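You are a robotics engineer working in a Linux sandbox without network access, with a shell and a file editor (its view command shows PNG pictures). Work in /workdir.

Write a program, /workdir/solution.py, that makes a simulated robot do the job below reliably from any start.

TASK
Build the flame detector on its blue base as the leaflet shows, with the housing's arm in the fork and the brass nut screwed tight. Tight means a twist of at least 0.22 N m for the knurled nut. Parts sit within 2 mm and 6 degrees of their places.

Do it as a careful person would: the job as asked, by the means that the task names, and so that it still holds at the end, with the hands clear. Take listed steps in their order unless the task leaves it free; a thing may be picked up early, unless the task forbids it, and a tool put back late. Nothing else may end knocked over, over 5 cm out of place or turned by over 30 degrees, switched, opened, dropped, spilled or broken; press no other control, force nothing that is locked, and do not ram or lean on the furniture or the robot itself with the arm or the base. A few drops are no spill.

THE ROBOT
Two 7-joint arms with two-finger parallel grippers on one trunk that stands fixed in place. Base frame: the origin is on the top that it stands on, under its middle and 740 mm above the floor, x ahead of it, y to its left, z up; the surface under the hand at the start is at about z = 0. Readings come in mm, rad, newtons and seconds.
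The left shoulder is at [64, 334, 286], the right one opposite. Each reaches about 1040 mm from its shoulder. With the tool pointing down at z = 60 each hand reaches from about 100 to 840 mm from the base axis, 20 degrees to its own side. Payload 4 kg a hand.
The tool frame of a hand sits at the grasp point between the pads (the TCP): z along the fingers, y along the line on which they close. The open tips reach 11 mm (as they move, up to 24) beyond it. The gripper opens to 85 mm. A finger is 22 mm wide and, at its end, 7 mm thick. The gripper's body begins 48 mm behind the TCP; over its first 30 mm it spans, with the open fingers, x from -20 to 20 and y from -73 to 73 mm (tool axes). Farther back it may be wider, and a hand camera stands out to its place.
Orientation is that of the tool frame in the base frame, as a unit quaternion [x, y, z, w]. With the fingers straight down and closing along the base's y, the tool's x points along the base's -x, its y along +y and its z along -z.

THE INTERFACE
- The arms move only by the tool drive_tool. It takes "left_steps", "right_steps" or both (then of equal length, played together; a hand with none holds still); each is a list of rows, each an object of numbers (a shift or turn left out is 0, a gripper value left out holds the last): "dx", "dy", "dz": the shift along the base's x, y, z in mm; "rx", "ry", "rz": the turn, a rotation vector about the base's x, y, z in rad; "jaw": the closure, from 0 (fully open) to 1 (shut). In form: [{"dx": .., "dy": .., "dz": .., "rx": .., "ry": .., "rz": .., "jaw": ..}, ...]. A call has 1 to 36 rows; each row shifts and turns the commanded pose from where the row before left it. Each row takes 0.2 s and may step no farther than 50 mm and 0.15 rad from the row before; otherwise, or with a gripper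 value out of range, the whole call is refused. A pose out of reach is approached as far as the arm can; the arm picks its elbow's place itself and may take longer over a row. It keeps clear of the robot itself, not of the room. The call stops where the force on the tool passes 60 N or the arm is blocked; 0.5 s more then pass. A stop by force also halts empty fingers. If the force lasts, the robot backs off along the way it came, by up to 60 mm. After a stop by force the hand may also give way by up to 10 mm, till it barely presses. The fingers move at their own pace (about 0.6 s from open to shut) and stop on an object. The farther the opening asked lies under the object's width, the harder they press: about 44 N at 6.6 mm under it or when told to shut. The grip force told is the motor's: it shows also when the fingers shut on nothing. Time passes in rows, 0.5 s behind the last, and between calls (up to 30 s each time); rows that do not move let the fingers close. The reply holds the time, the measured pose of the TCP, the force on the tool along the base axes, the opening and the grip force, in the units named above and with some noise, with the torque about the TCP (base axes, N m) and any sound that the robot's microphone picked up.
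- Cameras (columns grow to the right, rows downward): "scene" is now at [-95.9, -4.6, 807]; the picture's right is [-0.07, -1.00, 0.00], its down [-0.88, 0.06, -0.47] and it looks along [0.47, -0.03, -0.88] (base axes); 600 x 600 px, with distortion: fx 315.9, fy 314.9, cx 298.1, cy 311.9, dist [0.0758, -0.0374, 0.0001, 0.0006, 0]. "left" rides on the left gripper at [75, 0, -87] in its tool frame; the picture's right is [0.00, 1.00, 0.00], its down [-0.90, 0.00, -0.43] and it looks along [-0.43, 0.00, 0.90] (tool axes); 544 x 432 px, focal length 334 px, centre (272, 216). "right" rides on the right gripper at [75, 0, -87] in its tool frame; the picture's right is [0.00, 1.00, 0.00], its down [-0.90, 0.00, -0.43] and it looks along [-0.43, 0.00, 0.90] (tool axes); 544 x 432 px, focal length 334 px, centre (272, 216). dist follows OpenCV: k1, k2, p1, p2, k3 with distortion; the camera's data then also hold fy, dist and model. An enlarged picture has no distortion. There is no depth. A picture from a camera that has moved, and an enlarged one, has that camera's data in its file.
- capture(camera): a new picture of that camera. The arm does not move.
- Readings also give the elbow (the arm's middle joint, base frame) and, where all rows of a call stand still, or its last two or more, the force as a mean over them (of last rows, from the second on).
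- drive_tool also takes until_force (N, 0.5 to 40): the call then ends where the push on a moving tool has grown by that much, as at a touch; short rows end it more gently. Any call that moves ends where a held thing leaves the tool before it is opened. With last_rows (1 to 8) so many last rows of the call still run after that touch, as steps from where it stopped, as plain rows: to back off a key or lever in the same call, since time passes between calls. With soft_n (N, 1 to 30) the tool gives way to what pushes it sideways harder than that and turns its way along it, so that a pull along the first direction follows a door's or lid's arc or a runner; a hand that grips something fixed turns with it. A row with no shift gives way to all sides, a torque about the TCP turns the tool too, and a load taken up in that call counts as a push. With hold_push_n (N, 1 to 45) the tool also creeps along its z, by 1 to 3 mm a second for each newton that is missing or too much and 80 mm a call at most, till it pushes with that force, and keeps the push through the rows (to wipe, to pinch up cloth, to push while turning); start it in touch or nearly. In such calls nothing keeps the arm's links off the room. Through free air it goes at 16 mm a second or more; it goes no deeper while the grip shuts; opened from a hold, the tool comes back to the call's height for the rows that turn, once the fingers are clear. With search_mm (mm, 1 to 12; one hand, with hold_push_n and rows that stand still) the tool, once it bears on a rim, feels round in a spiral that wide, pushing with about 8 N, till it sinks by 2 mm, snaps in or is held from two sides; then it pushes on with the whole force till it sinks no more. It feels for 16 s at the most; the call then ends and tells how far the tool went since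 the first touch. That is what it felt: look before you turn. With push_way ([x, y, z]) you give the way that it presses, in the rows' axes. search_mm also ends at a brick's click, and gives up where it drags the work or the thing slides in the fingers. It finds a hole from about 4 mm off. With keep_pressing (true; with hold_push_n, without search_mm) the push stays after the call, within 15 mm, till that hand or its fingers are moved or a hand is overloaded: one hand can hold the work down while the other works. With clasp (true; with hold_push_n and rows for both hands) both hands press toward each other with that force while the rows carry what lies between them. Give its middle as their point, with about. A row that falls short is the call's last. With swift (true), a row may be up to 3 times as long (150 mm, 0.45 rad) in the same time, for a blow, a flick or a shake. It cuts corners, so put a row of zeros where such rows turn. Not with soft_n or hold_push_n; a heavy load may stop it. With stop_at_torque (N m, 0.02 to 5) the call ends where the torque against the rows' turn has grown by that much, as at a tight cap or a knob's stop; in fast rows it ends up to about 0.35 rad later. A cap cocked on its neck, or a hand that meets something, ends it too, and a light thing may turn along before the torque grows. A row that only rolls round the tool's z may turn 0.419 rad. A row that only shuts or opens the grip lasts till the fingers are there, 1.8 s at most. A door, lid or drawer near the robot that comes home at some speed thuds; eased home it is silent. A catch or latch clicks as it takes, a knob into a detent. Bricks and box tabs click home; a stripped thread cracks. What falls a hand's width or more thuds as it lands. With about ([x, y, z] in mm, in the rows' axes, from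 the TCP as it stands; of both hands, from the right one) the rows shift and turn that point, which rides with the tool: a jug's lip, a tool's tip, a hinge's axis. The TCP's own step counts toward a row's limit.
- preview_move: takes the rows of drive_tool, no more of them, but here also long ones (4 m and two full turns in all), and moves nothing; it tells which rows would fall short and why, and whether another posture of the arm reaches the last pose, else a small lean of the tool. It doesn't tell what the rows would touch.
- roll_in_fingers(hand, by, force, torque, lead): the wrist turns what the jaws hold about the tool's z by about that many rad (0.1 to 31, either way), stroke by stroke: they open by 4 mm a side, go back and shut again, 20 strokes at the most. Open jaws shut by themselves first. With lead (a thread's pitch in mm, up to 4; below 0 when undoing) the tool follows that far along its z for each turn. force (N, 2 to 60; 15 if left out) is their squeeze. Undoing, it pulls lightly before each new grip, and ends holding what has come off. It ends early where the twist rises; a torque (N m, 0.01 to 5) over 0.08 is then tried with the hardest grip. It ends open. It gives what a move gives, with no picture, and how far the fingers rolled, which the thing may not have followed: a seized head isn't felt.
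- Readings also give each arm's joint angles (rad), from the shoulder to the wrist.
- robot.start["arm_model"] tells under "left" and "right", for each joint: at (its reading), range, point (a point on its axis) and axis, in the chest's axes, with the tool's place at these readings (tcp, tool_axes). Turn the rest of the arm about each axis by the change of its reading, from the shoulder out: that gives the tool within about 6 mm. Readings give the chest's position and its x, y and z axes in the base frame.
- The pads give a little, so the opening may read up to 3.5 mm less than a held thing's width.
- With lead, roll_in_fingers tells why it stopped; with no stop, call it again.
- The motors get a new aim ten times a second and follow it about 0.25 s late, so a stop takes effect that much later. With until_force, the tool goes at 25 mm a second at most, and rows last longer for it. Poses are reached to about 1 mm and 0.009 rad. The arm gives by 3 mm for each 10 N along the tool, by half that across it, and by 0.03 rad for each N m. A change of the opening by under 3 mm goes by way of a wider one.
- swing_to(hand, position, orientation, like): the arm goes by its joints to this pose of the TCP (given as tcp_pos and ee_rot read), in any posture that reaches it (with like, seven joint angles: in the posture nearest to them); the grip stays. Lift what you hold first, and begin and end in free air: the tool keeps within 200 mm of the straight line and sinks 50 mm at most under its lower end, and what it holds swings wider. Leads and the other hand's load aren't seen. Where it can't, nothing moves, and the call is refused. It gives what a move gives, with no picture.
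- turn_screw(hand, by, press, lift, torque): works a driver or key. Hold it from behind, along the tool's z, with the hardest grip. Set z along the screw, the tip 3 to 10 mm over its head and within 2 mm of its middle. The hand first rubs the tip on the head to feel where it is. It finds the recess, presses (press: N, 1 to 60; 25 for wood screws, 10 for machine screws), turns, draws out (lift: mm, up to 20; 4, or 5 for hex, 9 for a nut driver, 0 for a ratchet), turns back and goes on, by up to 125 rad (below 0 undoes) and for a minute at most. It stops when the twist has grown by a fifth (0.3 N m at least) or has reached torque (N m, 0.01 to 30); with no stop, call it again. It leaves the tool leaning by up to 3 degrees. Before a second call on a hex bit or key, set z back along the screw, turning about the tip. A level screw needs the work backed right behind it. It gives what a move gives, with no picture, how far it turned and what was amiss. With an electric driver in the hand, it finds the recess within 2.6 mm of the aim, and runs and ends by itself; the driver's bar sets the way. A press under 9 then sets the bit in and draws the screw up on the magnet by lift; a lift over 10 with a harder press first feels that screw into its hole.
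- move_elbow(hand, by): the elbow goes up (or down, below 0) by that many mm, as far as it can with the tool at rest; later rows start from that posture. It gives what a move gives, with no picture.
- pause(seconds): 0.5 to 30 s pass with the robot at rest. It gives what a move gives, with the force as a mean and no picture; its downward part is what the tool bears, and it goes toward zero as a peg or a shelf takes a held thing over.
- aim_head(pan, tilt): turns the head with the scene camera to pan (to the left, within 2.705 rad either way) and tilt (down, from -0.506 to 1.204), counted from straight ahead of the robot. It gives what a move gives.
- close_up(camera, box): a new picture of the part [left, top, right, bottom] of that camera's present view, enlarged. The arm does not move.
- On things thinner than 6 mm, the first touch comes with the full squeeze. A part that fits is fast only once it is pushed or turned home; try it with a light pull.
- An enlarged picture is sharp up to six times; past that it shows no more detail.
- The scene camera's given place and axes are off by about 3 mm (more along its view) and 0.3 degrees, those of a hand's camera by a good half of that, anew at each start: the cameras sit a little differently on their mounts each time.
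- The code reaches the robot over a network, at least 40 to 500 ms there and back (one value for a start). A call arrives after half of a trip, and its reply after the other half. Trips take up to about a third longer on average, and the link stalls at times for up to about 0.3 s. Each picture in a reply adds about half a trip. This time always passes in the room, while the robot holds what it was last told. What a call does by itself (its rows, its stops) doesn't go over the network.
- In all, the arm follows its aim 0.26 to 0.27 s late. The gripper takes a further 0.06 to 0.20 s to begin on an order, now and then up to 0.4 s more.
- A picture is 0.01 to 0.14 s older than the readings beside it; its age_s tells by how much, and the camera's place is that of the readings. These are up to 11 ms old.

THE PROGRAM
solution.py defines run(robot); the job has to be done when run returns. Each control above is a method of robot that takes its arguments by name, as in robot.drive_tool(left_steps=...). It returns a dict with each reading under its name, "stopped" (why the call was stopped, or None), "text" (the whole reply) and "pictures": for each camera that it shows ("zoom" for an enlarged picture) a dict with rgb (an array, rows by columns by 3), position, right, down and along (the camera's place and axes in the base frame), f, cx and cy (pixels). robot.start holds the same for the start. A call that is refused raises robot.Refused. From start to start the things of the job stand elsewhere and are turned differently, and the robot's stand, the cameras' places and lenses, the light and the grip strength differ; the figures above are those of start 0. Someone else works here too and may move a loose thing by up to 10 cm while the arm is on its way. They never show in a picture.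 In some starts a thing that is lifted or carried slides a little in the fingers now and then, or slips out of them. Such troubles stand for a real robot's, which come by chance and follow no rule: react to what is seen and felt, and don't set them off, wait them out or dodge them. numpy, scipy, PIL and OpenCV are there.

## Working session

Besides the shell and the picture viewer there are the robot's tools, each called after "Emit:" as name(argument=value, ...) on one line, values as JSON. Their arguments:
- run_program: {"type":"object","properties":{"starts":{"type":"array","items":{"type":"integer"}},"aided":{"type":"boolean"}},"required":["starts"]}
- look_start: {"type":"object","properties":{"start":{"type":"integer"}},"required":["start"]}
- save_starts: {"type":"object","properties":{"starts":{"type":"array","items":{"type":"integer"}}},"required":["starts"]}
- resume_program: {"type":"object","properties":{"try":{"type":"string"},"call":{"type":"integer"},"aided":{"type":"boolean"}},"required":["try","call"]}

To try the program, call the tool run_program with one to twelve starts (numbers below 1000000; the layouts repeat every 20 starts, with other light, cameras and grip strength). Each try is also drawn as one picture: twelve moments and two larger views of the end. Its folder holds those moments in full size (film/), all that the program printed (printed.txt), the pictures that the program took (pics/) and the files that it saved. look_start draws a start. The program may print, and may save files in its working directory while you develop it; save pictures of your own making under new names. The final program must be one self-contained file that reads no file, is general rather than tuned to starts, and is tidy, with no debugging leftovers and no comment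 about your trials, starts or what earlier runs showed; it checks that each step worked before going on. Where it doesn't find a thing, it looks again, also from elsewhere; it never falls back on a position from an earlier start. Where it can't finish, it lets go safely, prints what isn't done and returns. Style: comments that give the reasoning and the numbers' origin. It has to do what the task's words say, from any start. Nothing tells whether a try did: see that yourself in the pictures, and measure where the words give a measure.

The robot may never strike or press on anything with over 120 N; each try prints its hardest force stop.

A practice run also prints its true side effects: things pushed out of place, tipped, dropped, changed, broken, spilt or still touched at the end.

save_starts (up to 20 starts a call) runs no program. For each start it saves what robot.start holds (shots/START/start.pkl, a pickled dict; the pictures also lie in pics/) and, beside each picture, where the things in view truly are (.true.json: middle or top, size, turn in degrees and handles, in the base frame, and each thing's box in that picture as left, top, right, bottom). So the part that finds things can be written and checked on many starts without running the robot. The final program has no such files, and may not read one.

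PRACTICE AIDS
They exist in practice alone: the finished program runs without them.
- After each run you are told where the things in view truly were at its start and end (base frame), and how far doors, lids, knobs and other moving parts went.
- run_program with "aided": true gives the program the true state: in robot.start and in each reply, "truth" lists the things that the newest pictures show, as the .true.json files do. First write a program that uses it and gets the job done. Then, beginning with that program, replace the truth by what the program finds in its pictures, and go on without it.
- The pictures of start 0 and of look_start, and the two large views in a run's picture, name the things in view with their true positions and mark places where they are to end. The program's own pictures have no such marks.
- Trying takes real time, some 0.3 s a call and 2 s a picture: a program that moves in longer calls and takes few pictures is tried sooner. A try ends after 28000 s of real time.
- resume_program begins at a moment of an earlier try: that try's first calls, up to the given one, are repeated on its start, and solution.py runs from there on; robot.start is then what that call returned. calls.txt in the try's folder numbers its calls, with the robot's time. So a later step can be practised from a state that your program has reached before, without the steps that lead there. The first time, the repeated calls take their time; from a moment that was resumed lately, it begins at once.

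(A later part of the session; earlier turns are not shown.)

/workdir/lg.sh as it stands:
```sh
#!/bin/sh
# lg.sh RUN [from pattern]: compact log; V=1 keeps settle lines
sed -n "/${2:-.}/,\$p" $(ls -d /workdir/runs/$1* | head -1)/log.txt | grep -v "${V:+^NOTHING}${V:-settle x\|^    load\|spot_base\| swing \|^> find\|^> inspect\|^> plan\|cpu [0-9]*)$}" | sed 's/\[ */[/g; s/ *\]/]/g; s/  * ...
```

```bash
cd /workdir && cat src/p6_*.py
```

```text
# ---------------------------------------------------------------- choosing grips and ways

BACK = 65.  # from this far back along the tool, the camera sees a part clear of the fingers
SPARE = 9.  # the fingers open this much wider than the part
NEED = np.array([.6, 1.5, 3] * 2 + [5] * 7)  # least gap for each of hand_boxes; the pads' corners are really round


@lru_cache(None)
def grips(part):
    """Poses of the tool on the part, with a cost that grows as they slant or leave the middle of the pads."""
    width, height, depth = HOLDS[part]
    found = []
    for pitch, across, inset, higher in itertools.product(
            np.radians([0, 10, 20, 32, 45, 57, 90, 123, 135, 180]), (0, 4, -4, 7, -7), {depth, min(depth, 3.5)},
            (0, 3) if part in (HOUSING, TUBE, CHIMNEY) else (0,)):  # these are long enough
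        for sign in (1, -1) if 0 < pitch < 3 else (1,):
            G = (shift(z=height + higher) @ DOWN @ pose(turn((0, sign * pitch, 0))) @
                 shift(-across, 0, inset - tip_reach(width)))
            found.append((4 * pitch + (pitch > 0) + .25 * abs(across) + (inset < depth) + .3 * higher, G))
    for across, inset, sign in itertools.product((0, 5, -5, 8, -8), (3.5, 2), (1, -1)):  # by its ends, only to move it
        G = shift(*part.middle) @ pose(turn((0, np.pi / 2, 0))) @ spin(sign * np.pi / 2)
        found.append((12 + .25 * abs(across) - inset / 2, G @ shift(-across, 0, inset - tip_reach(part.height))))
    return sorted(found, key=lambda f: f[0])


def by_ends(grip):
    return abs(grip[2, 1]) > .7


def span(part, grip):
    """The part's width between the fingers, and the point of its axis that they centre."""
    return (part.height, part.middle) if by_ends(grip) else (HOLDS[part][0], HOLDS[part][1] * UP)


def righted(load):
    """A ring is alike at both ends, so whichever end is nearer to the hand counts as its top."""
    return Match(RING, load.pose @ OVER) if load.part is RING and load.pose[2, 2] > 0 else load


def with_load(hand, opening=None):
    """hand_boxes, and a box round what the hand holds."""
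    boxes = hand_boxes(hand.opening if opening is None else opening)
    if not hand.load:
        return boxes
    skin = apply(hand.load.pose, hand.load.part.skin)
    return np.array([*boxes, (skin.min(0), skin.max(0))])


def nearby(cloud, point):
    return cloud[np.linalg.norm(cloud[:, :2] - point[:2], axis=1) < 120 + 1.5 * cloud[:, 2]]


def strain(hand, T):
    """A cost for how near the arm is to its limits at T, or None if it cannot be there."""
    q = hand.posture(T) if -T[2, 2] > .45 else None  # a flatter tool would bring the forearm down to the table
    if q is None:
        return None
    margin = np.minimum(q - hand.limits[:, 0], hand.limits[:, 1] - q)
    return float((np.maximum(0, 1 - margin / (.6, .6, .6, .25, .6, .4, 1.1)) ** 2).sum() * 3 + 4 * max(0, .75 - q[3]))


def access(hand, T, opening, cloud):
    """The cost of bringing the tool to T along its z with that opening, or None if it would touch something."""
    boxes = hand_boxes(opening)
    if (clearance(T, boxes, cloud) < NEED).any():
        return None
    costs = [strain(hand, T), strain(hand, T @ shift(z=-BACK))]
    if None in costs or any((clearance(T @ shift(z=-d), boxes, cloud) < NEED).any() for d in (12, 35, BACK)):
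        return None
    tips = apply(T, (0, 0, tip_reach(opening)))[2]
    room = clearance(shift(z=50) @ T, boxes, cloud[cloud[:, 2] > tips - .5] + 50 * UP)  # beside the hand, not under it
    return max(costs) + 4 * float((np.maximum(0, 1 - room / (3 * NEED + 6)) ** 2).max())


def spins(part, T):
    """Turns about the part's axis at which it may be gripped; on a leaning part, two close level."""
    if part is JET and tilt(T) < .8:
        return [a + b for a in around(6) + np.pi / 6 for b in (0, .2, -.2)]  # on the flats of its hexagon
    return around(24) + heading(T[2, :2])


def landings(hand, part, G, seats, slack, cloud):
    """The seats that the part, gripped at G, can be taken to: (cost, seat, how far over it the fingers must stop)."""
    opening = HOLDS[part][0] + SPARE
    boxes = hand_boxes(opening)
    for seat in seats if -G[2, 2] > .45 else ():
        def clear(short):
            return (clearance(shift(z=short) @ seat @ G, boxes, cloud) >= NEED).all()
        if clear(slack):
            short = 0 if clear(0) else slack - next(s for s in np.arange(0, slack + 1, .5) if not clear(slack - s - .5))
            cost = access(hand, shift(z=short) @ seat @ G, opening, cloud)
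            if cost is not None:
                yield cost + .2 * short, seat, short


def choose_grip(hands, thing, cloud, onward, tried):
    """The cheapest (hand, grip) for the thing, or None.

    hands maps each hand to its cost, and onward(hand, grip) is the cost of what follows. Each (hand, pose) in tried
    makes poses like it dearer, so that a grip that failed is not repeated.
    """
    part, best, least = thing.part, None, np.inf
    cloud = nearby(cloud, thing.middle)
    for base_cost, G in grips(part):
        if base_cost + min(hands.values()) >= least:
            break
        later, width = {}, span(part, G)[0]
        shut = hand_boxes(width + 2.5)
        for a, (hand, cost) in itertools.product(spins(part, thing.pose), hands.items()):
            grip = spin(a) @ G
            T = thing.pose @ grip
            cost += base_cost + .15 * abs(wrap(heading(T[:3, 0]) - heading(hand.pose[:3, 0]))) * (not hand.parked)
            cost += sum(3 + 3 * (h is hand) for h, S in tried
                        if np.linalg.norm(S[:3, 3] - T[:3, 3]) < 20 and abs(S[:3, 1] @ T[:3, 1]) > .93)
            if cost >= least or -T[2, 2] < .45 or lowest(T, shut).min() < 0:
                continue
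            if clearance(shift(z=500) @ grip, shut, part.skin + 500 * UP).min() < .2:  # a flange or the arm is in the way
                continue
            here = access(hand, T, width + SPARE, cloud)
            if here is None or cost + here >= least:
                continue
            key = hand, round(float(a % (2 * np.pi / part.folds)), 2) if part.folds else 0
            if key not in later:
                later[key] = onward(hand, grip)
            if cost + here + later[key] < least:
                best, least = (hand, grip), cost + here + later[key]
    return best


def effort(hand, point):
    """A cost of using this hand there: the arms work best 290 to 560 mm from their feet."""
    distance = np.linalg.norm(point[:2] - hand.points[0, :2])
    return max(0, 290 - distance) / 30 + max(0, distance - 560) / 70 + distance / 1e3


def free_spots(hand, cloud):
    """Some places on the mat, well apart, with room all round and in easy reach; each with a cost."""
    low, spots = cKDTree(cloud[cloud[:, 2] < 130, :2]), []
    grid = np.array(list(itertools.product(range(140, 461, 20), range(-320, 321, 20))), float)
    room = low.query(grid)[0]
    costs = np.maximum(0, 80 - room) / 10 + [effort(hand, p) + np.linalg.norm(p - hand.pose[:2, 3]) / 400 for p in grid]
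    for i in np.argsort(costs):
        if room[i] > 30 and all(np.linalg.norm(grid[i] - p) > 65 for _, p in spots):
            spots.append((costs[i], grid[i]))
    return spots[:14]


def leans(load):
    """Tool poses that rest the load at the origin, the best first: (cost, pose, whether it will stand upright)."""
    part, axis, found = load.part, load.pose[:3, 2], []
    boxes = hand_boxes(span(part, inv(load.pose))[0] + SPARE)
    tipping = np.arctan2(part.skin[part.skin[:, 2] < 1, 0].max(), part.height / 2)
    for pitch in {*wrap(np.arctan2(axis[0], -axis[2]) + around(4)), *np.radians([-57, -40, -20, 0, 20, 40, 57])}:
        T = DOWN @ pose(turn((0, pitch, 0)))
        lean, foot = tilt(T @ load.pose), apply(T @ load.pose, part.skin)[:, 2].min()
        fall = max(0, (NEED + .2 + foot - lowest(T, boxes)).max())
        if fall < 8 and abs(pitch) < 1.1:
            stands = lean < .6 * tipping
            found.append((fall + (5 * lean if stands else 20 + 10 * abs(lean - np.pi / 2)),
                          shift(*-apply(T @ load.pose, part.middle)[:2], fall - foot) @ T, stands))
    return sorted(found, key=lambda f: f[0])


def choose_rest(hand, hands, cloud):
    """A tool pose that puts the load on the mat: upright, or else lying so that a slanted grip can stand it up."""
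    best, least, opening = None, np.inf, hand.opening + SPARE + 1
    for (lean_cost, T, stands), (spot_cost, spot) in itertools.product(leans(hand.load), free_spots(hand, cloud)):
        near = nearby(cloud, spot)
        for a in around(12):
            goal = shift(*spot) @ spin(a) @ T
            cost = lean_cost + spot_cost + .05 * abs(wrap(heading(goal[:3, 0]) - heading(hand.pose[:3, 0])))
            if cost < least and not stands:
                top = unit((goal @ hand.load.pose)[:3, 2] * (1, 1, 0))
                z, x = unit(-top - UP), unit(UP - top)  # from over the part's top end, with the camera uppermost
                again = pose(np.c_[x, np.cross(z, x), z], np.r_[spot, 30] + 25 * top)
                cost += min((c for h in hands if (c := access(h, again, opening, near)) is not None), default=15)
            if cost < least and (here := access(hand, goal, opening, near)) is not None and cost + here < least:
                best, least = goal, cost + here
    return best


def choose_shove(hands, thing, cloud):
    """(hand, start, end) of a stroke with shut fingers that pushes the thing to where there is more room."""
    skin, cloud = apply(thing.pose, thing.part.skin), nearby(cloud, thing.middle)
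    floor, roof = skin[:, 2].min(), skin[:, 2].max()
    others = cKDTree(cloud[(cloud[:, 2] > floor + 1.5) & (cloud[:, 2] < 200), :2])
    strokes = []
    for a, height in itertools.product(around(16), np.arange(floor + 2, min(roof - 2.5, floor + 20), 2.5)):
        way = spin(a)[:3, 0]
        rooms = [others.query((skin + d * way)[:, :2])[0] for d in (0, 5, 15, 30)]
        if min(r.min() for r in rooms[1:]) >= min(rooms[0].min(), 3) and rooms[-1].mean() > rooms[0].mean() + 4:
            behind = ((skin[skin[:, 2] > height] - thing.middle) @ way).min() - 15
            tips = (thing.middle + behind * way) * (1, 1, 0) + (height + tip_reach(0)) * UP
            strokes += [(rooms[-1].mean() - .3 * height, shift(*tips) @ spin(a + b) @ DOWN, way) for b in around(4)]
    for _, T, way in sorted(strokes, key=lambda s: -s[0]):
        for hand in sorted(hands, key=hands.get):
            if all(access(hand, shift(*d * way) @ T, 0, cloud) is not None for d in (0, 18, 35)):
                return hand, T, shift(*35 * way) @ T
    return None
```

```bash
cd /workdir && sed -n 1,270p src/p7_*.py
```

```text
# ---------------------------------------------------------------- the job

class Job:
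    """What is known of the table, and the steps that change it."""

    def __init__(self, robot):
        self.robot, self.state = robot, dict(robot.start)
        self.hands = [Hand(robot, name, self.state) for name in ('left', 'right')]
        self.base, self.fixtures = None, []
        self.built = []  # the parts in place, with their poses in the base's frame
        self.loose, self.doubtful = [], []  # the other parts, and matches that may be they
        self.bias = None  # how far the head camera is off, once a hand camera has shown that
        self.strayed = False  # whether the next part may have been left on the base
        self.tried = []  # hands and poses with which the next part was gone for
        self.missed = None  # where the next part was last looked for in vain

    # -- what is where

    def stack(self):
        return [self.base, *(Match(m.part, self.base.pose @ m.pose) for m in self.built)] if self.base else []

    def top(self):
        return max(m.pose[2, 3] + m.part.height for m in self.stack())

    def solids(self, but=None):
        return [s for m in self.stack() if m.part is not but for s in placed(m.part.solids, m.pose)]

    def cloud(self, but=None):
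        """Points on everything that the hands must not touch."""
        things = [*self.fixtures, *self.stack(), *(m for m in self.loose if m is not but)]
        points = [BODY, *(apply(m.pose, m.part.skin) for m in things)]
        points += [apply(m.pose, TISSUE) for m in things if m.part in BOXES]
        points += [CABINET + m.pose[:3, 3] for m in things if m.part is BOXES[0]]
        points = np.vstack(points)
        return points[points[:, 2] > 1]

    def needed(self):
        return [step.part for step in STEPS[len(self.built):]]

    def survey(self):
        """Takes both arms out of the head camera's sight and finds everything that is not yet built in."""
        for hand in sorted(self.hands, key=lambda h: -h.side * h.pose[1, 3]):
            self.park(hand)
        plan = plan_view(*head_pictures(self.robot))
        if self.bias is not None:
            plan.camera = shift(*self.bias) @ plan.camera
        base, others = spot_fixtures(plan)
        if base.share < .3:
            raise Trouble('the blue base is not in sight')
        self.base, self.fixtures = base, others
        clear, self.doubtful = spot_parts(plan, [*self.stack(), *self.fixtures], list(dict.fromkeys(self.needed())))
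        self.loose = []
        for match in clear:
            spare = sum(m.part is match.part for m in self.loose) >= self.needed().count(match.part)
            (self.doubtful if spare or self.on_socket(match) else self.loose).append(match)
        self.doubtful.sort(key=lambda m: -m.score)

    def on_socket(self, match):
        """Whether the match is really one of the board's sockets, which look like rings."""
        rims = [apply(m.pose @ s.at, (0, 0, 18)) for m in self.fixtures if m.part is SOCKET_BOARD for s in SOCKETS.solids]
        near = 5 if match.views else 9
        return match.part is RING and any(np.linalg.norm((rim - match.middle)[:2]) < near for rim in rims)

    def follow_base(self, T):
        """Takes a hand camera's pose of the base. The first of these also shows the head camera's error."""
        if self.bias is None:
            self.bias = (T - self.base.pose)[:2, 3]
            for match in (*self.fixtures, *self.loose, *self.doubtful):
                match.pose = shift(*self.bias) @ match.pose
        self.base.pose = T

    # -- getting about

    def route(self, hand, goal, opening=None):
        """The lowest path to goal that clears everything and that the arm can follow, or None."""
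        start = hand.aim = hand.pose
        roll, cloud = hand.roll_to(goal), self.cloud()
        boxes = with_load(hand, max(hand.opening, opening or 0))
        need = np.minimum(14, np.minimum(clearance(start, boxes, cloud), clearance(goal, boxes, cloud)) - 1.5)

        def raised(T, height):  # it passes over the detector even if someone has moved that by 100 mm
            over = self.top() + 8 - max(0, np.linalg.norm((T - self.base.pose)[:2, 3]) - 170) / 2
            return shift(z=max(0, max(height, over) - lowest(T, boxes).min())) @ T

        hubs = [(x, y) for x in (260, 180) for y in ((start[1, 3] + goal[1, 3]) / 2, 0)] + [(380, start[1, 3])]
        for hub, height in itertools.product([None, *hubs], (66, 100, 135, 180, 270)):  # 66 passes over any loose part
            first, last = raised(start, height), raised(goal, height)
            between = hand.path(last, 30, first, roll)
            if hub:
                share = 1 - np.abs(np.linspace(-1, 1, len(between) + 1))[1:]
                bend = np.r_[hub - (first[:2, 3] + last[:2, 3]) / 2, 0]
                between = [shift(*bend * s) @ T for s, T in zip(share, between)]
            path = [start]
            for T in [first, *(raised(T, height) for T in between), goal]:
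                path += hand.path(T, 35, path[-1]) if np.abs(T - path[-1]).max() > 1e-6 else []
            if all((clearance(T, boxes, cloud) >= need).all() for T in path[:0:-1]) and hand.can_follow(path[1:]):
                return path[1:]
        return None

    def park(self, hand):
        """High up and out to its side, the hand hides nothing and leaves room for the other."""
        if hand.parked:
            return
        here = hand.pose
        goals = [shift(300, 400 * hand.side, 300) @ spin(np.pi) @ DOWN]
        goals += [pose(here[:3, :3], (x, here[1, 3], 340)) for x in (np.clip(here[0, 3], 200, 380), 300)]
        if not self.base:  # at the start the hands are high above the table already
            hand.go(hand.path(shift(-40, 0, 380 - here[2, 3]) @ here))
        elif (path := next((p for goal in goals if (p := self.route(hand, goal)) is not None), None)) is not None:
            hand.go(path)
        else:
            raise Trouble(f'the {hand.name} hand has no clear way up')
        hand.swing_to(shift(300, 480 * hand.side, 360) @ spin(np.pi) @ DOWN)
        hand.parked = True

    def travel(self, hand, goal, opening=None):
        """Parks the other hand and takes this one to goal, if need be by way of its own park, which unwinds the arm."""
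        for other in self.hands:
            if other is not hand:
                self.park(other)
        if (path := self.route(hand, goal, opening)) is None and not hand.parked:
            self.park(hand)
            path = self.route(hand, goal, opening)
        if path is None:
            raise Trouble(f'the {hand.name} hand has no clear way')
        hand.parked = False
        hand.go(path, opening)
        hand.settle(goal, 3, 3)

    def vantages(self, hand, point, distance):
        """Free poses that have the point that far down the tool's axis, the easiest first."""
        found, cloud = [], nearby(self.cloud(), point)
        for pitch, back in itertools.product((0, .25, -.25), (distance, distance + 45)):
            for a in around(16):
                T = shift(*point) @ spin(a) @ DOWN @ pose(turn((0, pitch, 0))) @ shift(z=-back)
                cost = strain(hand, T)
                if cost is not None and clearance(T, hand_boxes(70), cloud).min() > 12:
                    found.append((cost + .2 * abs(wrap(heading(T[:3, 0]) - heading(hand.pose[:3, 0]))), T))
            if len(found) > 4:
                break
        return [T for _, T in sorted(found, key=lambda f: f[0])]

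    def easiest(self, hand, poses):
        """Of poses that serve alike, the one that strains the arm least and is nearest."""
        costs = [(cost + .3 * abs(hand.roll_to(T)), T) for T in poses
                 if (cost := access(hand, shift(z=25) @ T, 50, nearby(self.cloud(), T[:3, 3]))) is not None]
        if not costs:
            raise Trouble(f'the {hand.name} hand cannot get over the detector')
        return min(costs, key=lambda c: c[0])[1]

    def costs(self, point):
        """What it costs to use each hand there; changing hands costs a little."""
        return {hand: effort(hand, point) + .5 * hand.parked + .5 * (hand.fix is None) for hand in self.hands}

    def visit(self, point, distance):
        """Brings a hand with a calibrated camera over the point and gives that hand, or None if neither gets there."""
        costs = self.costs(point)
        for hand in sorted(costs, key=costs.get):
            if choices := self.vantages(hand, point, distance):
                if hand.fix is None:
                    self.calibrate(hand)
                    choices = self.vantages(hand, point, distance) or choices
                self.travel(hand, choices[0], opening=70)
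                return hand
        return None

    # -- measuring

    def calibrate(self, hand):
        """Views of the base with the wrist turned far apart tell the camera's error from the base's place."""
        views, places, headings = [], [], []
        for _ in range(3):
            choices = self.vantages(hand, apply(self.base.pose, (0, 0, 40)), 125)
            if not choices:
                raise Trouble('the base cannot be looked at')
            self.travel(hand, max(choices[:10], key=lambda T: min([abs(wrap(heading(T[:3, 0]) - h)) for h in headings],
                                                                  default=0)), opening=70)
            headings.append(heading(hand.pose[:3, 0]))
            views.append(hand.look(apply(self.base.pose, (0, 0, 25)), 88))
            match = spot_near(BASE, self.base.pose, views[-1], self.solids(BASE) + hand.fingers(), 20,
                              (4, 4, 4, .005, .005, .15))  # its height is left free till the camera is known
            if match.share < .4:
                raise Trouble('the base is not where it was seen')
            places.append(match.pose[:3, 3])
        T = shift(*np.mean(places, 0)[:2]) @ spin(heading(match.pose[:3, 0]))
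        given = views[0].camera
        # The cameras are off by about 2 mm and 0.2 degrees, and by more along their view.
        match = fit(BASE, T, views, LEVEL, self.solids(BASE), start=2.5, mount=(2, 2, 3.5, .004, .004, .004))
        if match.share < .4:
            raise Trouble('the views of the base do not agree')
        hand.fix = inv(given) @ views[0].camera
        self.follow_base(match.pose)

    def sight(self, hand, part, point, radius, floors):
        """The part within radius of point, resting at one of those heights; None if it is not there."""
        view = hand.look(point, radius + part.reach)
        screens, small = hand.fingers() + self.solids(), view.reduced(2 / view.scale(point))
        match = max((recognise(part, view, small, point, radius, floor, ANYHOW, screens, 8) for floor in floors),
                    key=lambda m: m.score)
        match = rest_level(match, [view], screens)
        match.views = [view]
        if not convincing(match) or self.on_socket(match):
            return None
        for other in set(self.needed()) - {part}:  # a ring's edges also fit a tube's flange, but the tube's fit better
            rival = recognise(other, view, small, match.middle, 12, floors[0], ANYHOW, screens, 3)
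            if convincing(rival) and rival.score > match.score and covers(rival, view, [match.middle]):
                self.note(rival)
                return None
        return self.note(match)

    def note(self, match):
        """Enters a hand camera's match in place of whatever was thought to be there."""
        self.loose = [match] + [m for m in self.loose if np.linalg.norm((m.middle - match.middle)[:2]) > 12]
        return match

    def guesses(self, part):
        """Where the part may be: the survey's matches and, if those failed before, what a sweep with a hand shows."""
        yield from [m for m in self.loose + self.doubtful if m.part is part and not self.on_socket(m)][:4]
        if self.missed is not None:
            grid = [np.array([x, y, 10.]) for x in (110, 240, 370, 490) for y in range(-420, 421, 140)]
            for point in [self.base.middle, *sorted(grid, key=lambda p: np.linalg.norm(p - self.missed))]:
                if (hand := self.visit(point, 130)) and (match := self.sight(hand, part, point, 85, [6])):
                    yield match

    def find(self, part):
        """The part, as a hand camera sees it from near by."""
        places = []
        for guess in self.guesses(part):
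            if hand := self.visit(guess.middle, 85):
                places.append(guess.middle)
                self.loose, self.doubtful = ([m for m in some if m is not guess] for some in (self.loose, self.doubtful))
                if match := self.sight(hand, part, guess.middle, 16, [floor_at(guess.middle, [self.base, *self.fixtures])]):
                    self.missed = None
                    return match
                if self.missed is None and guess.share > .55:  # it was there, so the survey is out of date
                    break
        self.missed = [*places, self.base.middle][0]
        raise Trouble(f'the {part.name} is not where it was seen')

    def find_strayed(self, step):
        """The step's part, if it has been left in or on what is built so far."""
        point = apply(self.base.pose, (0, 0, step.entry))
        if not (hand := self.visit(point, 85)):
            raise Trouble('the base cannot be looked at')
        return self.inspect(hand, step) or self.sight(hand, step.part, point, 35,
                                                      [step.seat, *np.arange(PLATE_TOP, self.top() + 6, 13)])

    def check(self, hand, thing):
        """Measures the thing again from where the hand is now."""
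        view = hand.look(thing.middle, thing.part.reach + 8)
        screens = hand.fingers() + self.solids()
        views = thing.views[-1:] + [view]
        match = rest_level(refit(thing.part, thing.pose, views, FREE, screens), views, screens)
        if match.share < SEEN:
            raise Trouble(f'the {thing.part.name} is no longer where it was seen')
        thing.pose, thing.views = match.pose, views

    def check_load(self, hand, view=None):
        """Measures how the part sits in the fingers."""
        part, tool = hand.load.part, hand.pose
        if not hand.holding:
            raise Trouble(f'the {part.name} is not in the fingers')
        T = tool @ hand.load.pose
        match = spot_held(part, T, view or hand.look(apply(T, part.middle), part.reach + 14), tool, hand.fingers())
        if match.share < SEEN:
            raise Trouble(f'the {part.name} cannot be made out in the fingers')
        hand.load = Match(part, inv(tool) @ match.pose)
```

```bash
cd /workdir && sed -n 271,520p src/p7_*.py; cat dev/trace_tail.py
```

```text
    def aim_at(self, hand, step, view):
        """Moves the detector's model to where its guide for this step is seen: the arms and the play add 3 mm."""
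        screens = hand.fingers() + self.solids(step.guide)
        if hand.load:
            screens += placed(hand.load.part.solids, hand.pose @ hand.load.pose)
        guide = next(m for m in self.stack()[::-1] if m.part is step.guide)
        match = spot_near(guide.part, guide.pose, view, screens, 5, LEVEL)
        if match.share < .42:
            raise Trouble('the base is not where it was')
        self.base.pose = match.pose if guide.part is BASE else shift(*(match.pose - guide.pose)[:2, 3]) @ self.base.pose

    def inspect(self, hand, step, z=None):
        """The step's part if it is seen in its place (or at height z), else None."""
        part, T = step.part, self.base.pose @ shift(z=z or step.seat)
        view, screens = hand.look(apply(T, part.middle), part.reach + 12), self.solids() + hand.fingers()
        if part is not HOUSING:
            T = spun(part, spot_near(part.plain, T, view, screens, 4, LEVEL).pose, view, screens)
        match = refit(part, T, [view], (1.5, 1.5, 3, .1, .1, .1), screens, leaps=(1.5, 1.5, 3, 0, 0, 0))
        return match if match.share > .55 and self.seated(step, match) else None

    def seated(self, step, match):
        """Whether the match is within 2 mm and 6 degrees of the step's seat. The nut may be on its way down the thread."""
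        T = inv(self.base.pose) @ match.pose
        low = NUT_HOME if step.part is NUT else step.seat
        return (np.hypot(*T[:2, 3]) < 5 and low - 2 < T[2, 3] < step.seat + 2 and tilt(T) < .1 and
                (step.part is not HOUSING or abs(heading(T[:3, 0])) < .1))

    # -- taking and putting

    def landings(self, hand, step, grip, cloud):
        """The ways to put the step's part in, at each spin that looks as in the leaflet."""
        seats = [self.base.pose @ shift(z=step.seat) @ spin(a) for a in around(step.part.folds or 12)]
        return list(landings(hand, step.part, grip, seats, step.latest - step.seat, cloud))

    def plan(self, step, thing):
        """The hand and grip that take the thing straight to its place, or else at least off its spot; None if none do."""
        hands, cloud = self.costs(thing.middle), self.cloud(thing)
        at_base = nearby(cloud, self.base.middle)

        def to_seat(hand, grip):
            return min((f[0] for f in self.landings(hand, step, grip, at_base)), default=np.inf)

        def to_mat(hand, grip):
            return min((f[0] for f in leans(righted(Match(thing.part, inv(grip))))), default=np.inf)

        return (len(self.tried) % 4 < 3 and choose_grip(hands, thing, cloud, to_seat, self.tried) or
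                choose_grip(hands, thing, cloud, to_mat, self.tried))

    def shove(self, thing):
        """Pushes a part that the fingers cannot get round away from what it lies against."""
        stroke = choose_shove(self.costs(thing.middle), thing, self.cloud(thing))
        if not stroke:
            raise Trouble(f'the {thing.part.name} can be neither gripped nor pushed where it is')
        hand, start, end = stroke
        self.travel(hand, shift(z=BACK) @ start, opening=1)
        hand.settle(shift(z=20) @ start, 1)
        if not hand.feel(start, 4, 3):
            hand.feel(end, 5, 3)
        hand.move(shift(z=40) @ hand.pose, 10)
        thing.pose = shift(*.6 * (end - start)[:3, 3]) @ thing.pose

    def press(self, step):
        """A ring that is let go in the housing's mouth may cock there; the finger tips push it down level with the rim."""
        hand, opening = next(h for h in self.hands if not h.parked), 14.5  # they pass the tube and bear on the ring
        rim = self.base.pose @ shift(z=STEPS[2].entry + tip_reach(opening))
        goal = self.easiest(hand, [rim @ spin(a) @ DOWN for a in around(12)])
        self.travel(hand, shift(z=30) @ goal, opening)
        self.aim_at(hand, step, hand.look(apply(rim, (0, 0, -20)), 35))
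        goal[:2, 3] = self.base.pose[:2, 3]
        hand.settle(shift(z=18) @ goal)
        hand.feel(shift(z=-1) @ goal, 6, 1.5)
        self.let_go(hand)

    def pick(self, hand, thing, grip):
        part, (width, middle) = thing.part, span(thing.part, grip)
        self.tried.append((hand, thing.pose @ grip))
        if hand.fix is None:
            self.calibrate(hand)
        self.travel(hand, thing.pose @ grip @ shift(z=-BACK), width + SPARE + 6)
        self.check(hand, thing)
        near = shift(z=max(apply(inv(grip), part.skin)[:, 2].min() - tip_reach(width) - 6, -BACK))
        hand.move(thing.pose @ grip @ near, opening=width + SPARE)
        hand.settle(thing.pose @ grip @ near, 1, 2)
        for _ in range(3):  # the nearest view is the best, so the grip follows it
            goal = thing.pose @ grip
            if hand.feel(goal, 5, 4):
                raise Trouble(f'the fingers touched something on their way to the {part.name}')
            hand.settle(goal, .7, .5)
            self.check(hand, thing)
            if np.linalg.norm((thing.pose @ grip - goal)[:3, 3]) < 1.8:
                break
        held = inv(hand.pose) @ thing.pose
        hand.jaws(width - 9)  # 6.6 mm under the width give the full squeeze, and the pads yield about 2
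        self.loose = [m for m in self.loose if m is not thing]
        hand.load = righted(Match(part, shift(y=-apply(held, middle)[1]) @ held))
        way = 30 * (thing.pose[:3, 2] if tilt(thing.pose) < .2 else UP)
        hand.go(hand.path(shift(*way) @ hand.aim, 10))
        self.check_load(hand)

    def let_go(self, hand):
        """Opens and backs off along the fingers, far enough to see the part clear of them."""
        if hand.reading('gripper_force') > 5:
            hand.jaws(hand.opening + SPARE + 1)
        hand.load = None
        hand.move(hand.aim @ shift(z=-28), 8)
        hand.move(hand.aim @ shift(z=-20), opening=70 if lowest(hand.aim, hand_boxes(70)).min() > 50 else None)

    def set_down(self, hand):
        """Puts the load on a free place of the mat."""
        goal = choose_rest(hand, self.hands, self.cloud())
        if goal is None:
            raise Trouble(f'there is no room to put the {hand.load.part.name} down')
        self.travel(hand, shift(z=40) @ goal)
        hand.feel(shift(z=-1.5) @ goal, 4, 3)
        put = Match(hand.load.part, hand.pose @ hand.load.pose)
        self.let_go(hand)
        self.note(put)
        self.tried = []

    def insert(self, hand, step):
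        """Puts the load in its place, or so far into its guide that it slides home; False if it is held badly for that."""
        part, top = step.part, self.top()

        def tool(z):
            return self.base.pose @ shift(z=z - step.seat) @ seat @ inv(hand.load.pose)

        for _ in range(5):
            held = hand.load.pose
            if not (options := self.landings(hand, step, inv(held), nearby(self.cloud(), self.base.middle))):
                return False
            _, seat, short = min(options, key=lambda o: o[0] + .3 * abs(hand.roll_to(o[1] @ inv(held))))
            seat = inv(self.base.pose) @ seat
            self.strayed = True
            self.travel(hand, tool(top + 14))
            view = hand.look(apply(self.base.pose, (0, 0, top + 5)), 60 if step.guide is BASE else 45)
            self.check_load(hand, view)
            if np.abs(apply(hand.load.pose, part.skin) - apply(held, part.skin)).max() > 3:  # it slid on the way
                continue
            self.aim_at(hand, step, view)
            if top > step.entry + 1:
                hand.settle(tool(top + 3), .8)
            if top < step.entry + 1 or not hand.feel(tool(step.entry + 2.5), 6, 3):
                hand.settle(tool(step.entry + 2.5), .4)
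                if not hand.feel(tool(step.seat + (short or -1.5)), 8, 1.5) and short:
                    hand.settle(tool(step.seat + short), .6)  # it is to drop from here, so it should hang true
            if not hand.holding:
                raise Trouble(f'the {part.name} left the fingers')
            if (hand.pose @ hand.load.pose)[2, 3] < min(step.latest, step.seat + short + 2) + .5:
                self.let_go(hand)
                return True
            hand.move(tool(top + 14), 6)
        raise Trouble(f'the {part.name} does not go in')

    def screw(self, step, nut):
        """Runs the nut down its thread and tightens it; gives the nut as it is seen afterwards."""
        hand = next(h for h in self.hands if not h.parked)
        grip = self.easiest(hand, [shift(*nut.pose[:3, 3]) @ spin(a) @ grips(NUT)[0][1] for a in around(12)])
        self.travel(hand, grip @ shift(z=-40), opening=56)
        hand.settle(grip @ shift(z=-18), 1)
        if hand.feel(grip, 5, 4):
            raise Trouble('the fingers touched something on their way to the nut')
        hand.settle(grip)
        tight = False
        for _ in range(6):  # it is tight once the twist rises with hardly any turn
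            reply = hand.call('roll_in_fingers', hand=hand.name, by=31, force=15, torque=TIGHT, lead=LEAD)
            if tight := 'torque asked' in (reply['stopped'] or '') and abs(reply['fingers rolled']) < .3:
                break
        if tight and apply(hand.pose @ inv(grips(NUT)[0][1]), (0, 0, 0))[2] > NUT_HOME + 3:  # tight, but too high: cocked
            hand.call('roll_in_fingers', hand=hand.name, by=-12, force=30, lead=-LEAD)
            tight = False
        self.let_go(hand)
        nut = self.inspect(hand, step, NUT_HOME)
        if not (tight and nut and nut.pose[2, 3] < NUT_HOME + 2):
            raise Trouble('the nut is not screwed home')
        return nut

    def build(self, step):
        """One try at the step: it ends with the part in place, or moved to where it can be gripped better."""
        thing = self.find_strayed(step) if self.strayed else None
        self.strayed = thing is not None
        if not (thing and self.seated(step, thing)):
            thing = thing or self.find(step.part)
            if not (choice := self.plan(step, thing)):
                return self.press(step) if step.part is RING and thing.middle[2] > 70 else self.shove(thing)
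            hand, grip = choice
            self.pick(hand, thing, grip)
            if not self.insert(hand, step):
                self.strayed = False
                return self.set_down(hand)
            if not (thing := self.inspect(hand, step)) and step.part is RING:
                self.press(step)
                thing = self.inspect(hand, step)
            if not thing:
                return None  # the next try looks where it has got to
        self.loose = [m for m in self.loose if m is not thing]
        if step.part is NUT:
            thing = self.screw(step, thing)
        z = NUT_HOME if step.part is NUT else step.seat
        self.built.append(Match(step.part, shift(z=z) @ spin(heading((inv(self.base.pose) @ thing.pose)[:3, 0]))))
        self.strayed, self.tried = False, []

    def recover(self):
        """Frees the hands and looks at the table anew."""
        for hand in self.hands if self.base else ():
            hand.aim = hand.pose
            if hand.holding:
                hand.move(shift(z=25) @ hand.aim, 6)
                self.set_down(hand)
            elif not hand.parked:
                self.let_go(hand)
        self.survey()

    def leave(self):
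        """Lowers whatever is still held till it touches, lets go, and takes the hands away."""
        for hand in self.hands:
            with suppress(Trouble):
                if hand.holding:
                    hand.feel(shift(z=-lowest(hand.pose, with_load(hand)).min()) @ hand.pose, 4, 5)
                    self.let_go(hand)
                self.park(hand)

    def run(self):
        last = 'the table has not been looked at'
        troubled = True
        for _ in range(len(STEPS) + 24):
            try:
                if troubled:
                    self.recover()
                troubled = False
                self.build(STEPS[len(self.built)])
            except Trouble as trouble:
                troubled, last = True, str(trouble)
            if not self.needed():
                break
        self.leave()
        if self.needed():
            print(f'Not done: {", ".join(part.name for part in self.needed())}. The last trouble: {last}.')
        else:
            print('The detector is built and its nut is tight.')


def run(robot):
    Job(robot).run()


# ======== development tracing (not part of the final program)
import time, pickle, traceback, sys
from PIL import Image
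np.set_printoptions(precision=1, suppress=True, linewidth=200)
_log = open('log.txt', 'w', buffering=1)
_n = [0, 0]
def L(*a): print(*a, file=_log)
def _P(T): return '%s t%.1f h%.0f' % (T[:3, 3], np.degrees(min(tilt(T), np.pi - tilt(T))), np.degrees(heading(T[:3, 0])))
class _Spy:
    def __init__(s, r): s._r = r
    def __getattr__(s, k):
        f = getattr(s._r, k)
        if k in ('start', 'Refused'): return f
        def g(**a):
            _n[0] += 1
            r = f(**a)
            if k == 'preview_move' and 'fall short' in r['text']: L('   PREVIEW', r['text'][:230].replace('\n', ' '))
            if r.get('truth'): s.truth = r['truth']
            if r.get('sound') or 'sound' in r['text'].lower() or 'leant' in r['text']: L('   TEXT', [l for l in r['text'].split('\n') if 'sound' in l.lower() or 'leant' in l])
            return r
        return g
_call = Hand.call
def _c(self, control, **a):
    rows = a.get(self.name + '_steps', [])
    aim = self.aim
    r = _call(self, control, **a)
    if 'until_force' in a or r['stopped'] or control != 'drive_tool' or (len(rows) == 1 and 'dx' not in rows[0]) or np.abs(self.reading('ft_force')).max() > 4.5: L('  #%d t%.0f %s %s n%d %s -> %s err %s rot %.1f F %s op %.1f gf %.0f q3 %.2f q7 %.2f %s' % (_n[0], r['t'], self.name[0], control[:5], len(rows), {k: v for k, v in a.items() if k in ('until_force', 'by', 'torque', 'hold_push_n')} or '', _P(self.pose), self.pose[:3, 3] - aim[:3, 3], np.degrees(np.linalg.norm(rotvec(self.pose @ inv(aim)))), np.array(self.reading('ft_force')), self.opening, self.reading('gripper_force'), self.reading('joint angles')[2], self.reading('joint angles')[6], (r['stopped'] or '')[:90]))
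    if control == 'roll_in_fingers' and not globals().get('_keys'): globals()['_keys'] = 1; L([k for k in r if not k.startswith(('left', 'right'))])
    if control not in ('drive_tool', 'swing_to') or 'out of reach' in r['text']: L('     ', ' '.join(l for l in r['text'].split('\n') if not l.startswith(('left_', 'right_', 'chest', 'head', 't:')))[:600])
    return r
Hand.call = _c
_settle = Hand.settle
def _s(self, goal, *a):
    n = _n[0]; _settle(self, goal, *a)
    L('  #%d settle x%d %s err %s q3 %.2f q7 %.2f' % (_n[0], _n[0] - n, _P(self.pose), self.pose[:3, 3] - goal[:3, 3], self.reading('joint angles')[2], self.reading('joint angles')[6]))
Hand.settle = _s
_look = Hand.look; _views = [None]
def _l(self, *a):
    _views[0] = _look(self, *a); return _views[0]
Hand.look = _l
_fit = fit
_depth = [0]
def _draw(part, T, view, screens, text):
    im = view.rgb.copy()
    for u in view.project(outline(placed(part.solids, T), view.eye, edge_gap(part), screens)[0]): cv2.circle(im, (int(u[0] * 4 - 2), int(u[1] * 4 - 2)), 3, (255, 0, 0), -1, cv2.LINE_AA, 2)
    _n[1] += 1
    cv2.putText(im, '%d %s' % (_n[1], text), (3, 16), 0, .55, (255, 255, 0), 1)
    Image.fromarray(im).save('v%03d.jpg' % _n[1], quality=88)
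def _traced(_fit):
    def _f(part, T, views, spread=FREE, screens=(), *a, **k):
        _depth[0] += 1
        try: m = _fit(part, T, views, spread, screens, *a, **k)
        finally: _depth[0] -= 1
        who = sys._getframe(1).f_code.co_name
        if not _depth[0] and who != 'rest_level':
            _draw(part, m.pose, views[-1], screens, '%s %.2f' % (who, m.share))
            L('   v%d %s %s sh %.2f sc %.0f %s moved %s' % (_n[1], who, part.name.split()[-1], m.share, m.score, _P(m.pose), m.pose[:3, 3] - T[:3, 3]))
        return m
    return _f
fit = _traced(fit); refit = _traced(refit)
_sn = spot_near
def spot_near(part, T, view, screens, *a):
    _depth[0] += 1
    try: m = _sn(part, T, view, screens, *a)
    finally: _depth[0] -= 1
    who = sys._getframe(1).f_code.co_name
    if who != 'inspect' and not _depth[0]:
        _draw(part, m.pose, view, screens, '%s %.2f' % (who, m.share)); L('   v%d %s %s sh %.2f %s moved %s' % (_n[1], who.replace('calibrate', 'spot_base'), part.name.split()[-1], m.share, _P(m.pose), m.pose[:3, 3] - T[:3, 3]))
    return m
_sh = spot_held
def spot_held(part, T, view, tool, fingers):
    _depth[0] += 1
    try: m = _sh(part, T, view, tool, fingers)
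    finally: _depth[0] -= 1
    _draw(part, m.pose, view, fingers, 'held %.2f' % m.share); L('   v%d held sh %.2f %s moved %s' % (_n[1], m.share, _P(m.pose), m.pose[:3, 3] - T[:3, 3]))
    return m
def _quiet(f, show=False):
    def g(*a, **k):
        _depth[0] += 1; t0 = time.process_time()
        try: r = f(*a, **k)
        finally: _depth[0] -= 1
        if show and not _depth[0] and (a[4] == 16 or convincing(r)):
            _draw(r.part, r.pose, a[1], (), 'recognise %.2f' % r.share)
            L('   recognise v%d %s sh %.2f sc %.0f %s tilt %.0f' % (_n[1], r.part.name, r.share, r.score, _P(r.pose), np.degrees(tilt(r.pose))))
        return r
    return g
recognise = _quiet(recognise, True); spot_fixtures = _quiet(spot_fixtures); spot_parts = _quiet(spot_parts)
def _wrap(name):
    f = getattr(Job, name)
    def g(self, *a, **k):
        t0 = time.process_time()
        if name not in ('travel', 'check', 'sight', 'check_load', 'aim_at'): L('>', name, *[getattr(getattr(x, 'part', x), 'name', '') for x in a])
        try: r = f(self, *a, **k)
        except Trouble as t:
            if not hasattr(t, 'told'): t.told = 1; L('!! TROUBLE in', name, t)
            raise
        if name == 'inspect' and len(self.built) < 6 and r:  # would the next part be seen falsely?
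            self.built.append(Match(r.part, inv(self.base.pose) @ r.pose)); look = a[0].look; a[0].look = lambda *_: _views[0]; L('   (false test)')
            try: L('   FALSE POSITIVE') if f(self, a[0], STEPS[len(self.built)]) else 0
            finally: self.built.pop(); del a[0].look
        if name == 'survey':
            for m in [self.base] + self.loose: L('   ', m.part.name, '%.2f %.0f' % (m.share, m.score), _P(m.pose))
        if name == 'calibrate': L('    fix', a[0].fix[:3, 3], np.degrees(rotvec(a[0].fix)) * 10, _P(self.base.pose))
        if name == 'check_load': L('    load', _P(a[0].load.pose))
        if time.process_time() - t0 > 3 and name != 'build': L('   (%s cpu %.0f)' % (name, time.process_time() - t0))
        return r
    setattr(Job, name, g)
for _k in [k for k, v in vars(Job).items() if callable(v) and k not in ('__init__', 'run', 'stack', 'solids', 'cloud', 'top', 'needed', 'route', 'easiest', 'seated', 'on_socket', 'costs', 'note', 'guesses', 'landings', 'let_go', 'vantages', 'follow_base', 'park', 'visit')]: _wrap(_k)
_cg = choose_grip
def choose_grip(*a, **k):
    t0 = time.process_time(); r = _cg(*a, **k)
    L('   grip', r and (r[0].name, _P(r[1]), 'world', _P(a[1].pose @ r[1])), 'cpu %.1f' % (time.process_time() - t0))
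    return r
_run = globals().get('run')
def run(robot):
    spy = _Spy(robot)
    try: (_run or (lambda r: Job(r).run()))(spy)
    except Exception:
        tb = ''.join(l for l in traceback.format_exc().splitlines(True) if l.startswith('  File') and ' in g' not in l or not l.startswith(' ')); L(tb); print(tb[-150:])
    L('calls', _n[0], 'cpu', time.process_time())
```

```bash
cd /workdir && ./ev.sh 018
```

```text
== /workdir/runs/018_start19
survey | jet: none r90/30 set_down stop@#43 | jet: none r90/0 stop@#59 !!pick right  4 (right hand): held thing left tool; survey | jet: none r90/1 set_down stop@#95 | jet: none r90/4 stop@#111 stop@#112 !!pick right  1 (right hand): held thing left tool; survey | jet: none r90/1 set_down stop@#148 | jet: none r90/4 set_down stop@#169 | jet: none r90/2 set_down stop@#188 | jet: none r90/4 !!check_load flame jet is not in fingers; survey | jet: none r90/0 set_down stop@#238 | jet: none r90/5 v40:chec0.75/4.4 set_down | jet: none r90/2 !!check_load flame jet is not in fingers; survey | jet: none r90/15 set_down | jet: none r90/4 set_down stop@#329 | jet: none r90/2 set_down stop@#350 | jet: none r90/2 v60:chec0.70/3.3 v61:chec0.74/4.2 set_down stop@#370 | jet: none r90/1 !!check_load flame jet is not in fingers; survey | jet: none r90/0 set_down stop@#421 | jet: none r90/4 !!check_load flame jet is not in fingers; survey | jet: none r90/0 set_down stop@#472 | jet: none r90/2 set_down stop@#491 !!travel right  4 (right hand): held thing left tool; survey | jet: r45/42 F10@#535 F11@#536 | housing: l0/16 v98:held0.56/0.6 | ring: l10/10 | tube: l0/0 | ring: l0/0 | chimney: r0/0 v132:aim_0.57/0.7 | nut: l0/0 screw r16.5 r2.49 r0.03 calls 725 cpu 250.745834929
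== /workdir/runs/018_start4
survey | jet: l0/0 | housing: l0/0 v15:chec0.57/0.2 stop@#86 | ring: r10/26 | tube: r0/0 | ring: r0/0 | chimney: r0/0 | nut: l0/0 stop@#233 screw r17.8 r1.22 r0.19 calls 251 cpu 53.882577421
== /workdir/runs/018_start7
survey | jet: r0/0 v9:held0.65/5.6 stop@#60 stop@#68 stop@#81 stop@#93 !!insert flame jet does not go in; set_down survey | jet: find_strayed v18:insp0.22/0.8 r0/0 stop@#149 | housing: r0/0 | ring: r10/10 | tube: none r57/20 set_down stop@#240 | tube: l45/57 | ring: l0/0 stop@#308 | chimney: l0/0 v76:aim_0.40/4.1 !!aim_at base is not where it was; set_down stop@#345 survey | chimney: find_strayed v77:insp0.36/4.4 l0/0 | nut: l0/14 screw r17.9 r0.75 r0.03 calls 437 cpu 111.183657156
== /workdir/runs/018_start8
survey | jet: r45/45 v9:held0.43/0.7 !!check_load flame jet cannot be made out in fingers; set_down stop@#47 survey | jet: find_strayed v10:insp0.20/1.3 r0/0 | housing: r0/0 stop@#116 | ring: r10/10 | tube: l0/0 | ring: !!find insulator ring is not where it was seen; survey | ring: l20/20 !!travel left hand has no clear way up; set_down !!travel left hand has no clear way up; set_down stop@#232 survey | ring: find_strayed v55:insp0.36/0.8 r0/0 v62:insp0.74/4.7 press v63:aim_0.53/0.6 | chimney: r0/0 stop@#310 v73:aim_0.46/1.3 stop@#318 v75:aim_0.22/0.9 !!aim_at base is not where it was; set_down stop@#326 survey | chimney: find_strayed v76:insp0.34/4.6 r0/0 v79:chec0.04/0.5 !!check castle chimney is no longer where it was seen; survey | chimney: r0/0 | nut: l0/0 v93:aim_0.56/0.8 stop@#432 screw r17.9 r1.27 r0.01 pv calls 482 cpu 174.712204782
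```

```bash
cd /workdir && W=150 ./lg.sh 018_start19 | head -90
```

```text
> recover
> survey
 base 0.70 852 [254.9 97.9 0.] t0.0 h-96
 castle chimney 0.71 158 [193 214.6 -0.3] t0.3 h-139
 knurled nut 0.73 149 [422.7 208.8 2.8] t0.5 h-159
 housing 0.60 147 [407.2 371.3 11.2] t16.8 h-42
 collector tube 0.68 81 [432.8 36.9 0.6] t0.6 h-176
 insulator ring 0.61 86 [305.8 -8.3 0.1] t0.5 h179
 insulator ring 0.61 85 [267.2 -218.9 1.] t0.8 h149
 flame jet 0.62 46 [321.9 -194.9 2.4] t81.8 h170
> build flame jet
> calibrate right
 v4 calibrate base sh 0.75 sc 673 [252 98.6 -0.] t0.0 h-96 moved [0.4 1.3 -0.]
 fix [1 -0.5 -4.6] [1.2 -0.8 -0.6] [252 98.6 -0.] t0.0 h-96
 recognise v5 flame jet sh 0.67 sc 45 [315.7 -190 8.6] t89.2 h16 tilt 89
 grip None cpu 1.5
 grip ('right', '[19.7 -4.7 17.2] t90.0 h-118', 'world', '[320.6 -207.1 28.3] t30.0 h-2') cpu 1.6
> pick right flame jet 
 v6 check jet sh 0.73 sc 48 [315.9 -190.9 6.5] t89.9 h6 moved [0.2 -1 -2.1]
 #36 t75 r n5 uf5 -> [320.7 -207.9 26.] t29.0 h-2 err [0.3 0.3 -0.1] F [0.6 -0.5 -0.5] op 43.2 gf 0 
 v7 check jet sh 0.78 sc 51 [316.9 -190.9 6.9] t88.8 h77 moved [1 -0 0.5]
 #38 t77 r n1 -> [321.1 -208 26.1] t28.8 h-2 err [0.7 0.2 -0.] F [0 0 -0.4] op 34.9 gf 39 
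 v8 held sh 0.78 [316.7 -191.1 36.9] t88.5 h145 moved [-0.5 -0.5 -0.2]
> insert right flame jet
> set_down right
 #43 t89 r n14 uf4 -> [402.8 -315 27.7] t0.2 h-120 err [-0.3 0.6 1.9] F [0.3 1.3 0.2] op 34.9 gf 38 stopped in row 14 (right hand): the force on the t
 #44 t90 r n1 -> [402.8 -315 27.6] t0.2 h-120 err [0 0 -0.1] F [-0.3 0.5 0.1] op 45.0 gf 0 
> build flame jet
 recognise v9 flame jet sh 0.68 sc 39 [413.2 -332 8.] t89.7 h-114 tilt 90
 grip None cpu 1.4
 grip ('right', '[19.6 0.9 17.2] t90.0 h-87', 'world', '[398.5 -323.3 27.8] t0.3 h-121') cpu 1.4
> pick right flame jet 
 v10 check jet sh 0.70 sc 38 [412.9 -331.9 8.3] t88.3 h-8 moved [-0.3 0.1 0.3]
 #54 t104 r n4 uf5 -> [399.9 -322 28.9] t3.4 h-120 err [0.9 0.6 0.5] F [1.4 0.5 0.1] op 44.0 gf 0 
 v11 check jet sh 0.69 sc 36 [412.9 -331.7 8.] t88.1 h-10 moved [-0 0.1 -0.4]
 #58 t108 r n1 -> [398.9 -322.3 28.7] t3.4 h-120 err [-0.1 0.3 0.3] F [0.4 -0.1 -0.1] op 34.7 gf 39 
 #59 t110 r n4 -> [398.8 -322.4 57.2] t3.7 h-120 err [-0.2 0.2 -1.2] F [-0.2 0.3 1.] op 25.1 gf 0 stopped in row 4 (right hand): the held thing left t
!! TROUBLE in pick the right arm was stopped in row 4 (right hand): the held thing left the tool; the commanded pose is now the measured one
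> recover
> survey
 base 0.69 838 [252 98.6 0.] t0.0 h-96
 castle chimney 0.71 154 [190.1 215.4 -0.2] t0.3 h-139
 knurled nut 0.73 149 [419.8 209.6 2.9] t0.5 h-159
 housing 0.61 152 [404.1 371.8 11.5] t16.8 h-42
 insulator ring 0.61 84 [302.9 -7.5 0.2] t0.5 h179
 collector tube 0.66 76 [430 37.7 0.5] t0.6 h-176
 insulator ring 0.60 81 [264.3 -218.1 1.1] t0.8 h149
 flame jet 0.56 50 [404.1 -327.3 6.9] t88.3 h61
> build flame jet
 recognise v12 flame jet sh 0.67 sc 53 [403.8 -324.8 8.7] t88.4 h61 tilt 88
 grip None cpu 1.4
 grip ('right', '[9.6 -17.1 17.2] t90.0 h29', 'world', '[389.2 -316.9 28.8] t1.6 h62') cpu 1.4
> pick right flame jet 
 v13 check jet sh 0.75 sc 44 [402.5 -324.5 6.9] t89.2 h61 moved [-1.3 0.3 -1.8]
 #87 t158 r n5 uf5 -> [388.4 -316.4 26.3] t1.4 h61 err [0.8 0.2 -0.4] F [-1.1 0.4 0.3] op 44.0 gf 0 
 v14 check jet sh 0.79 sc 45 [402.7 -324 7.5] t89.3 h61 moved [0.2 0.5 0.7]
 #90 t161 r n1 -> [387.5 -316.5 26.7] t0.7 h61 err [-0.1 0.1 -0.] F [0.4 0 0.2] op 34.8 gf 43 
 v15 held sh 0.73 [402.1 -324.2 37.7] t89.1 h61 moved [0.1 -0.2 -1.]
> insert right flame jet
> set_down right
 #95 t170 r n14 uf4 -> [380.8 -320.3 26.9] t0.2 h30 err [1.2 -0.3 -0.5] F [0 -0.2 0.5] op 34.8 gf 44 stopped in row 14 (right hand): the force on the 
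 #96 t171 r n1 -> [380.8 -320.3 26.9] t0.3 h30 err [0 0 0.] F [-0.2 0.4 -0.1] op 44.9 gf 0 
> build flame jet
 recognise v16 flame jet sh 0.74 sc 44 [389.5 -334.8 7.1] t85.2 h26 tilt 85
 grip None cpu 1.2
 grip ('right', '[9.5 -17.2 17.2] t90.0 h29', 'world', '[382.2 -321.1 28.2] t4.8 h28') cpu 1.2
> pick right flame jet 
 v17 check jet sh 0.73 sc 37 [389.5 -335 6.9] t85.4 h26 moved [-0 -0.2 -0.3]
 #107 t186 r n5 uf5 -> [382.5 -321.7 26.8] t4.6 h28 err [0.4 -0.5 -1.] F [-0.3 -0.1 0.2] op 43.4 gf 0 
 v18 check jet sh 0.70 sc 36 [389.6 -335.2 6.9] t87.0 h27 moved [0.1 -0.2 0.]
 #111 t191 r n1 -> [381.4 -321.5 28.5] t4.6 h29 err [-0.7 -0.3 0.7] F [0.3 -0.4 2.8] op 26.2 gf 2 stopped in row 1 (right hand): the held thing left t
 #112 t192 r n4 -> [381.3 -321.5 29.] t4.6 h29 err [-0.1 0 -29.5] F [0.3 0.3 2.3] op 25.2 gf 0 stopped in row 1 (right hand): the held thing left the 
!! TROUBLE in pick the right arm was stopped in row 1 (right hand): the held thing left the tool; the commanded pose is now the measured one
> recover
> survey
 base 0.69 837 [252 98.6 0.] t0.0 h-96
 knurled nut 0.73 151 [419.9 209.6 2.8] t0.5 h-159
 castle chimney 0.71 154 [190 215.3 -0.2] t0.4 h-139
 housing 0.60 146 [404.2 371.9 11.4] t16.8 h-42
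 insulator ring 0.61 84 [303 -7.5 0.1] t0.5 h179
 collector tube 0.66 76 [430 37.7 0.5] t0.6 h-176
 insulator ring 0.60 81 [264.3 -218.1 1.1] t0.9 h149
 flame jet 0.56 42 [393.2 -336 5.8] t88.8 h97
> build flame jet
 recognise v19 flame jet sh 0.66 sc 45 [392.3 -333.6 8.3] t89.0 h36 tilt 89
 grip None cpu 1.3
 grip ('right', '[9.5 -17.2 17.2] t90.0 h29', 'world', '[382.2 -320.1 28.3] t1.0 h37') cpu 1.3
> pick right flame jet 
 v20 check jet sh 0.72 sc 43 [391.6 -333.3 7.6] t89.6 h37 moved [-0.6 0.4 -0.7]
 #139 t237 r n5 uf5 -> [381.5 -318.9 28.1] t0.7 h37 err [0.1 0.7 0.7] F [-0.6 0.1 0.3] op 44.1 gf 0 
```

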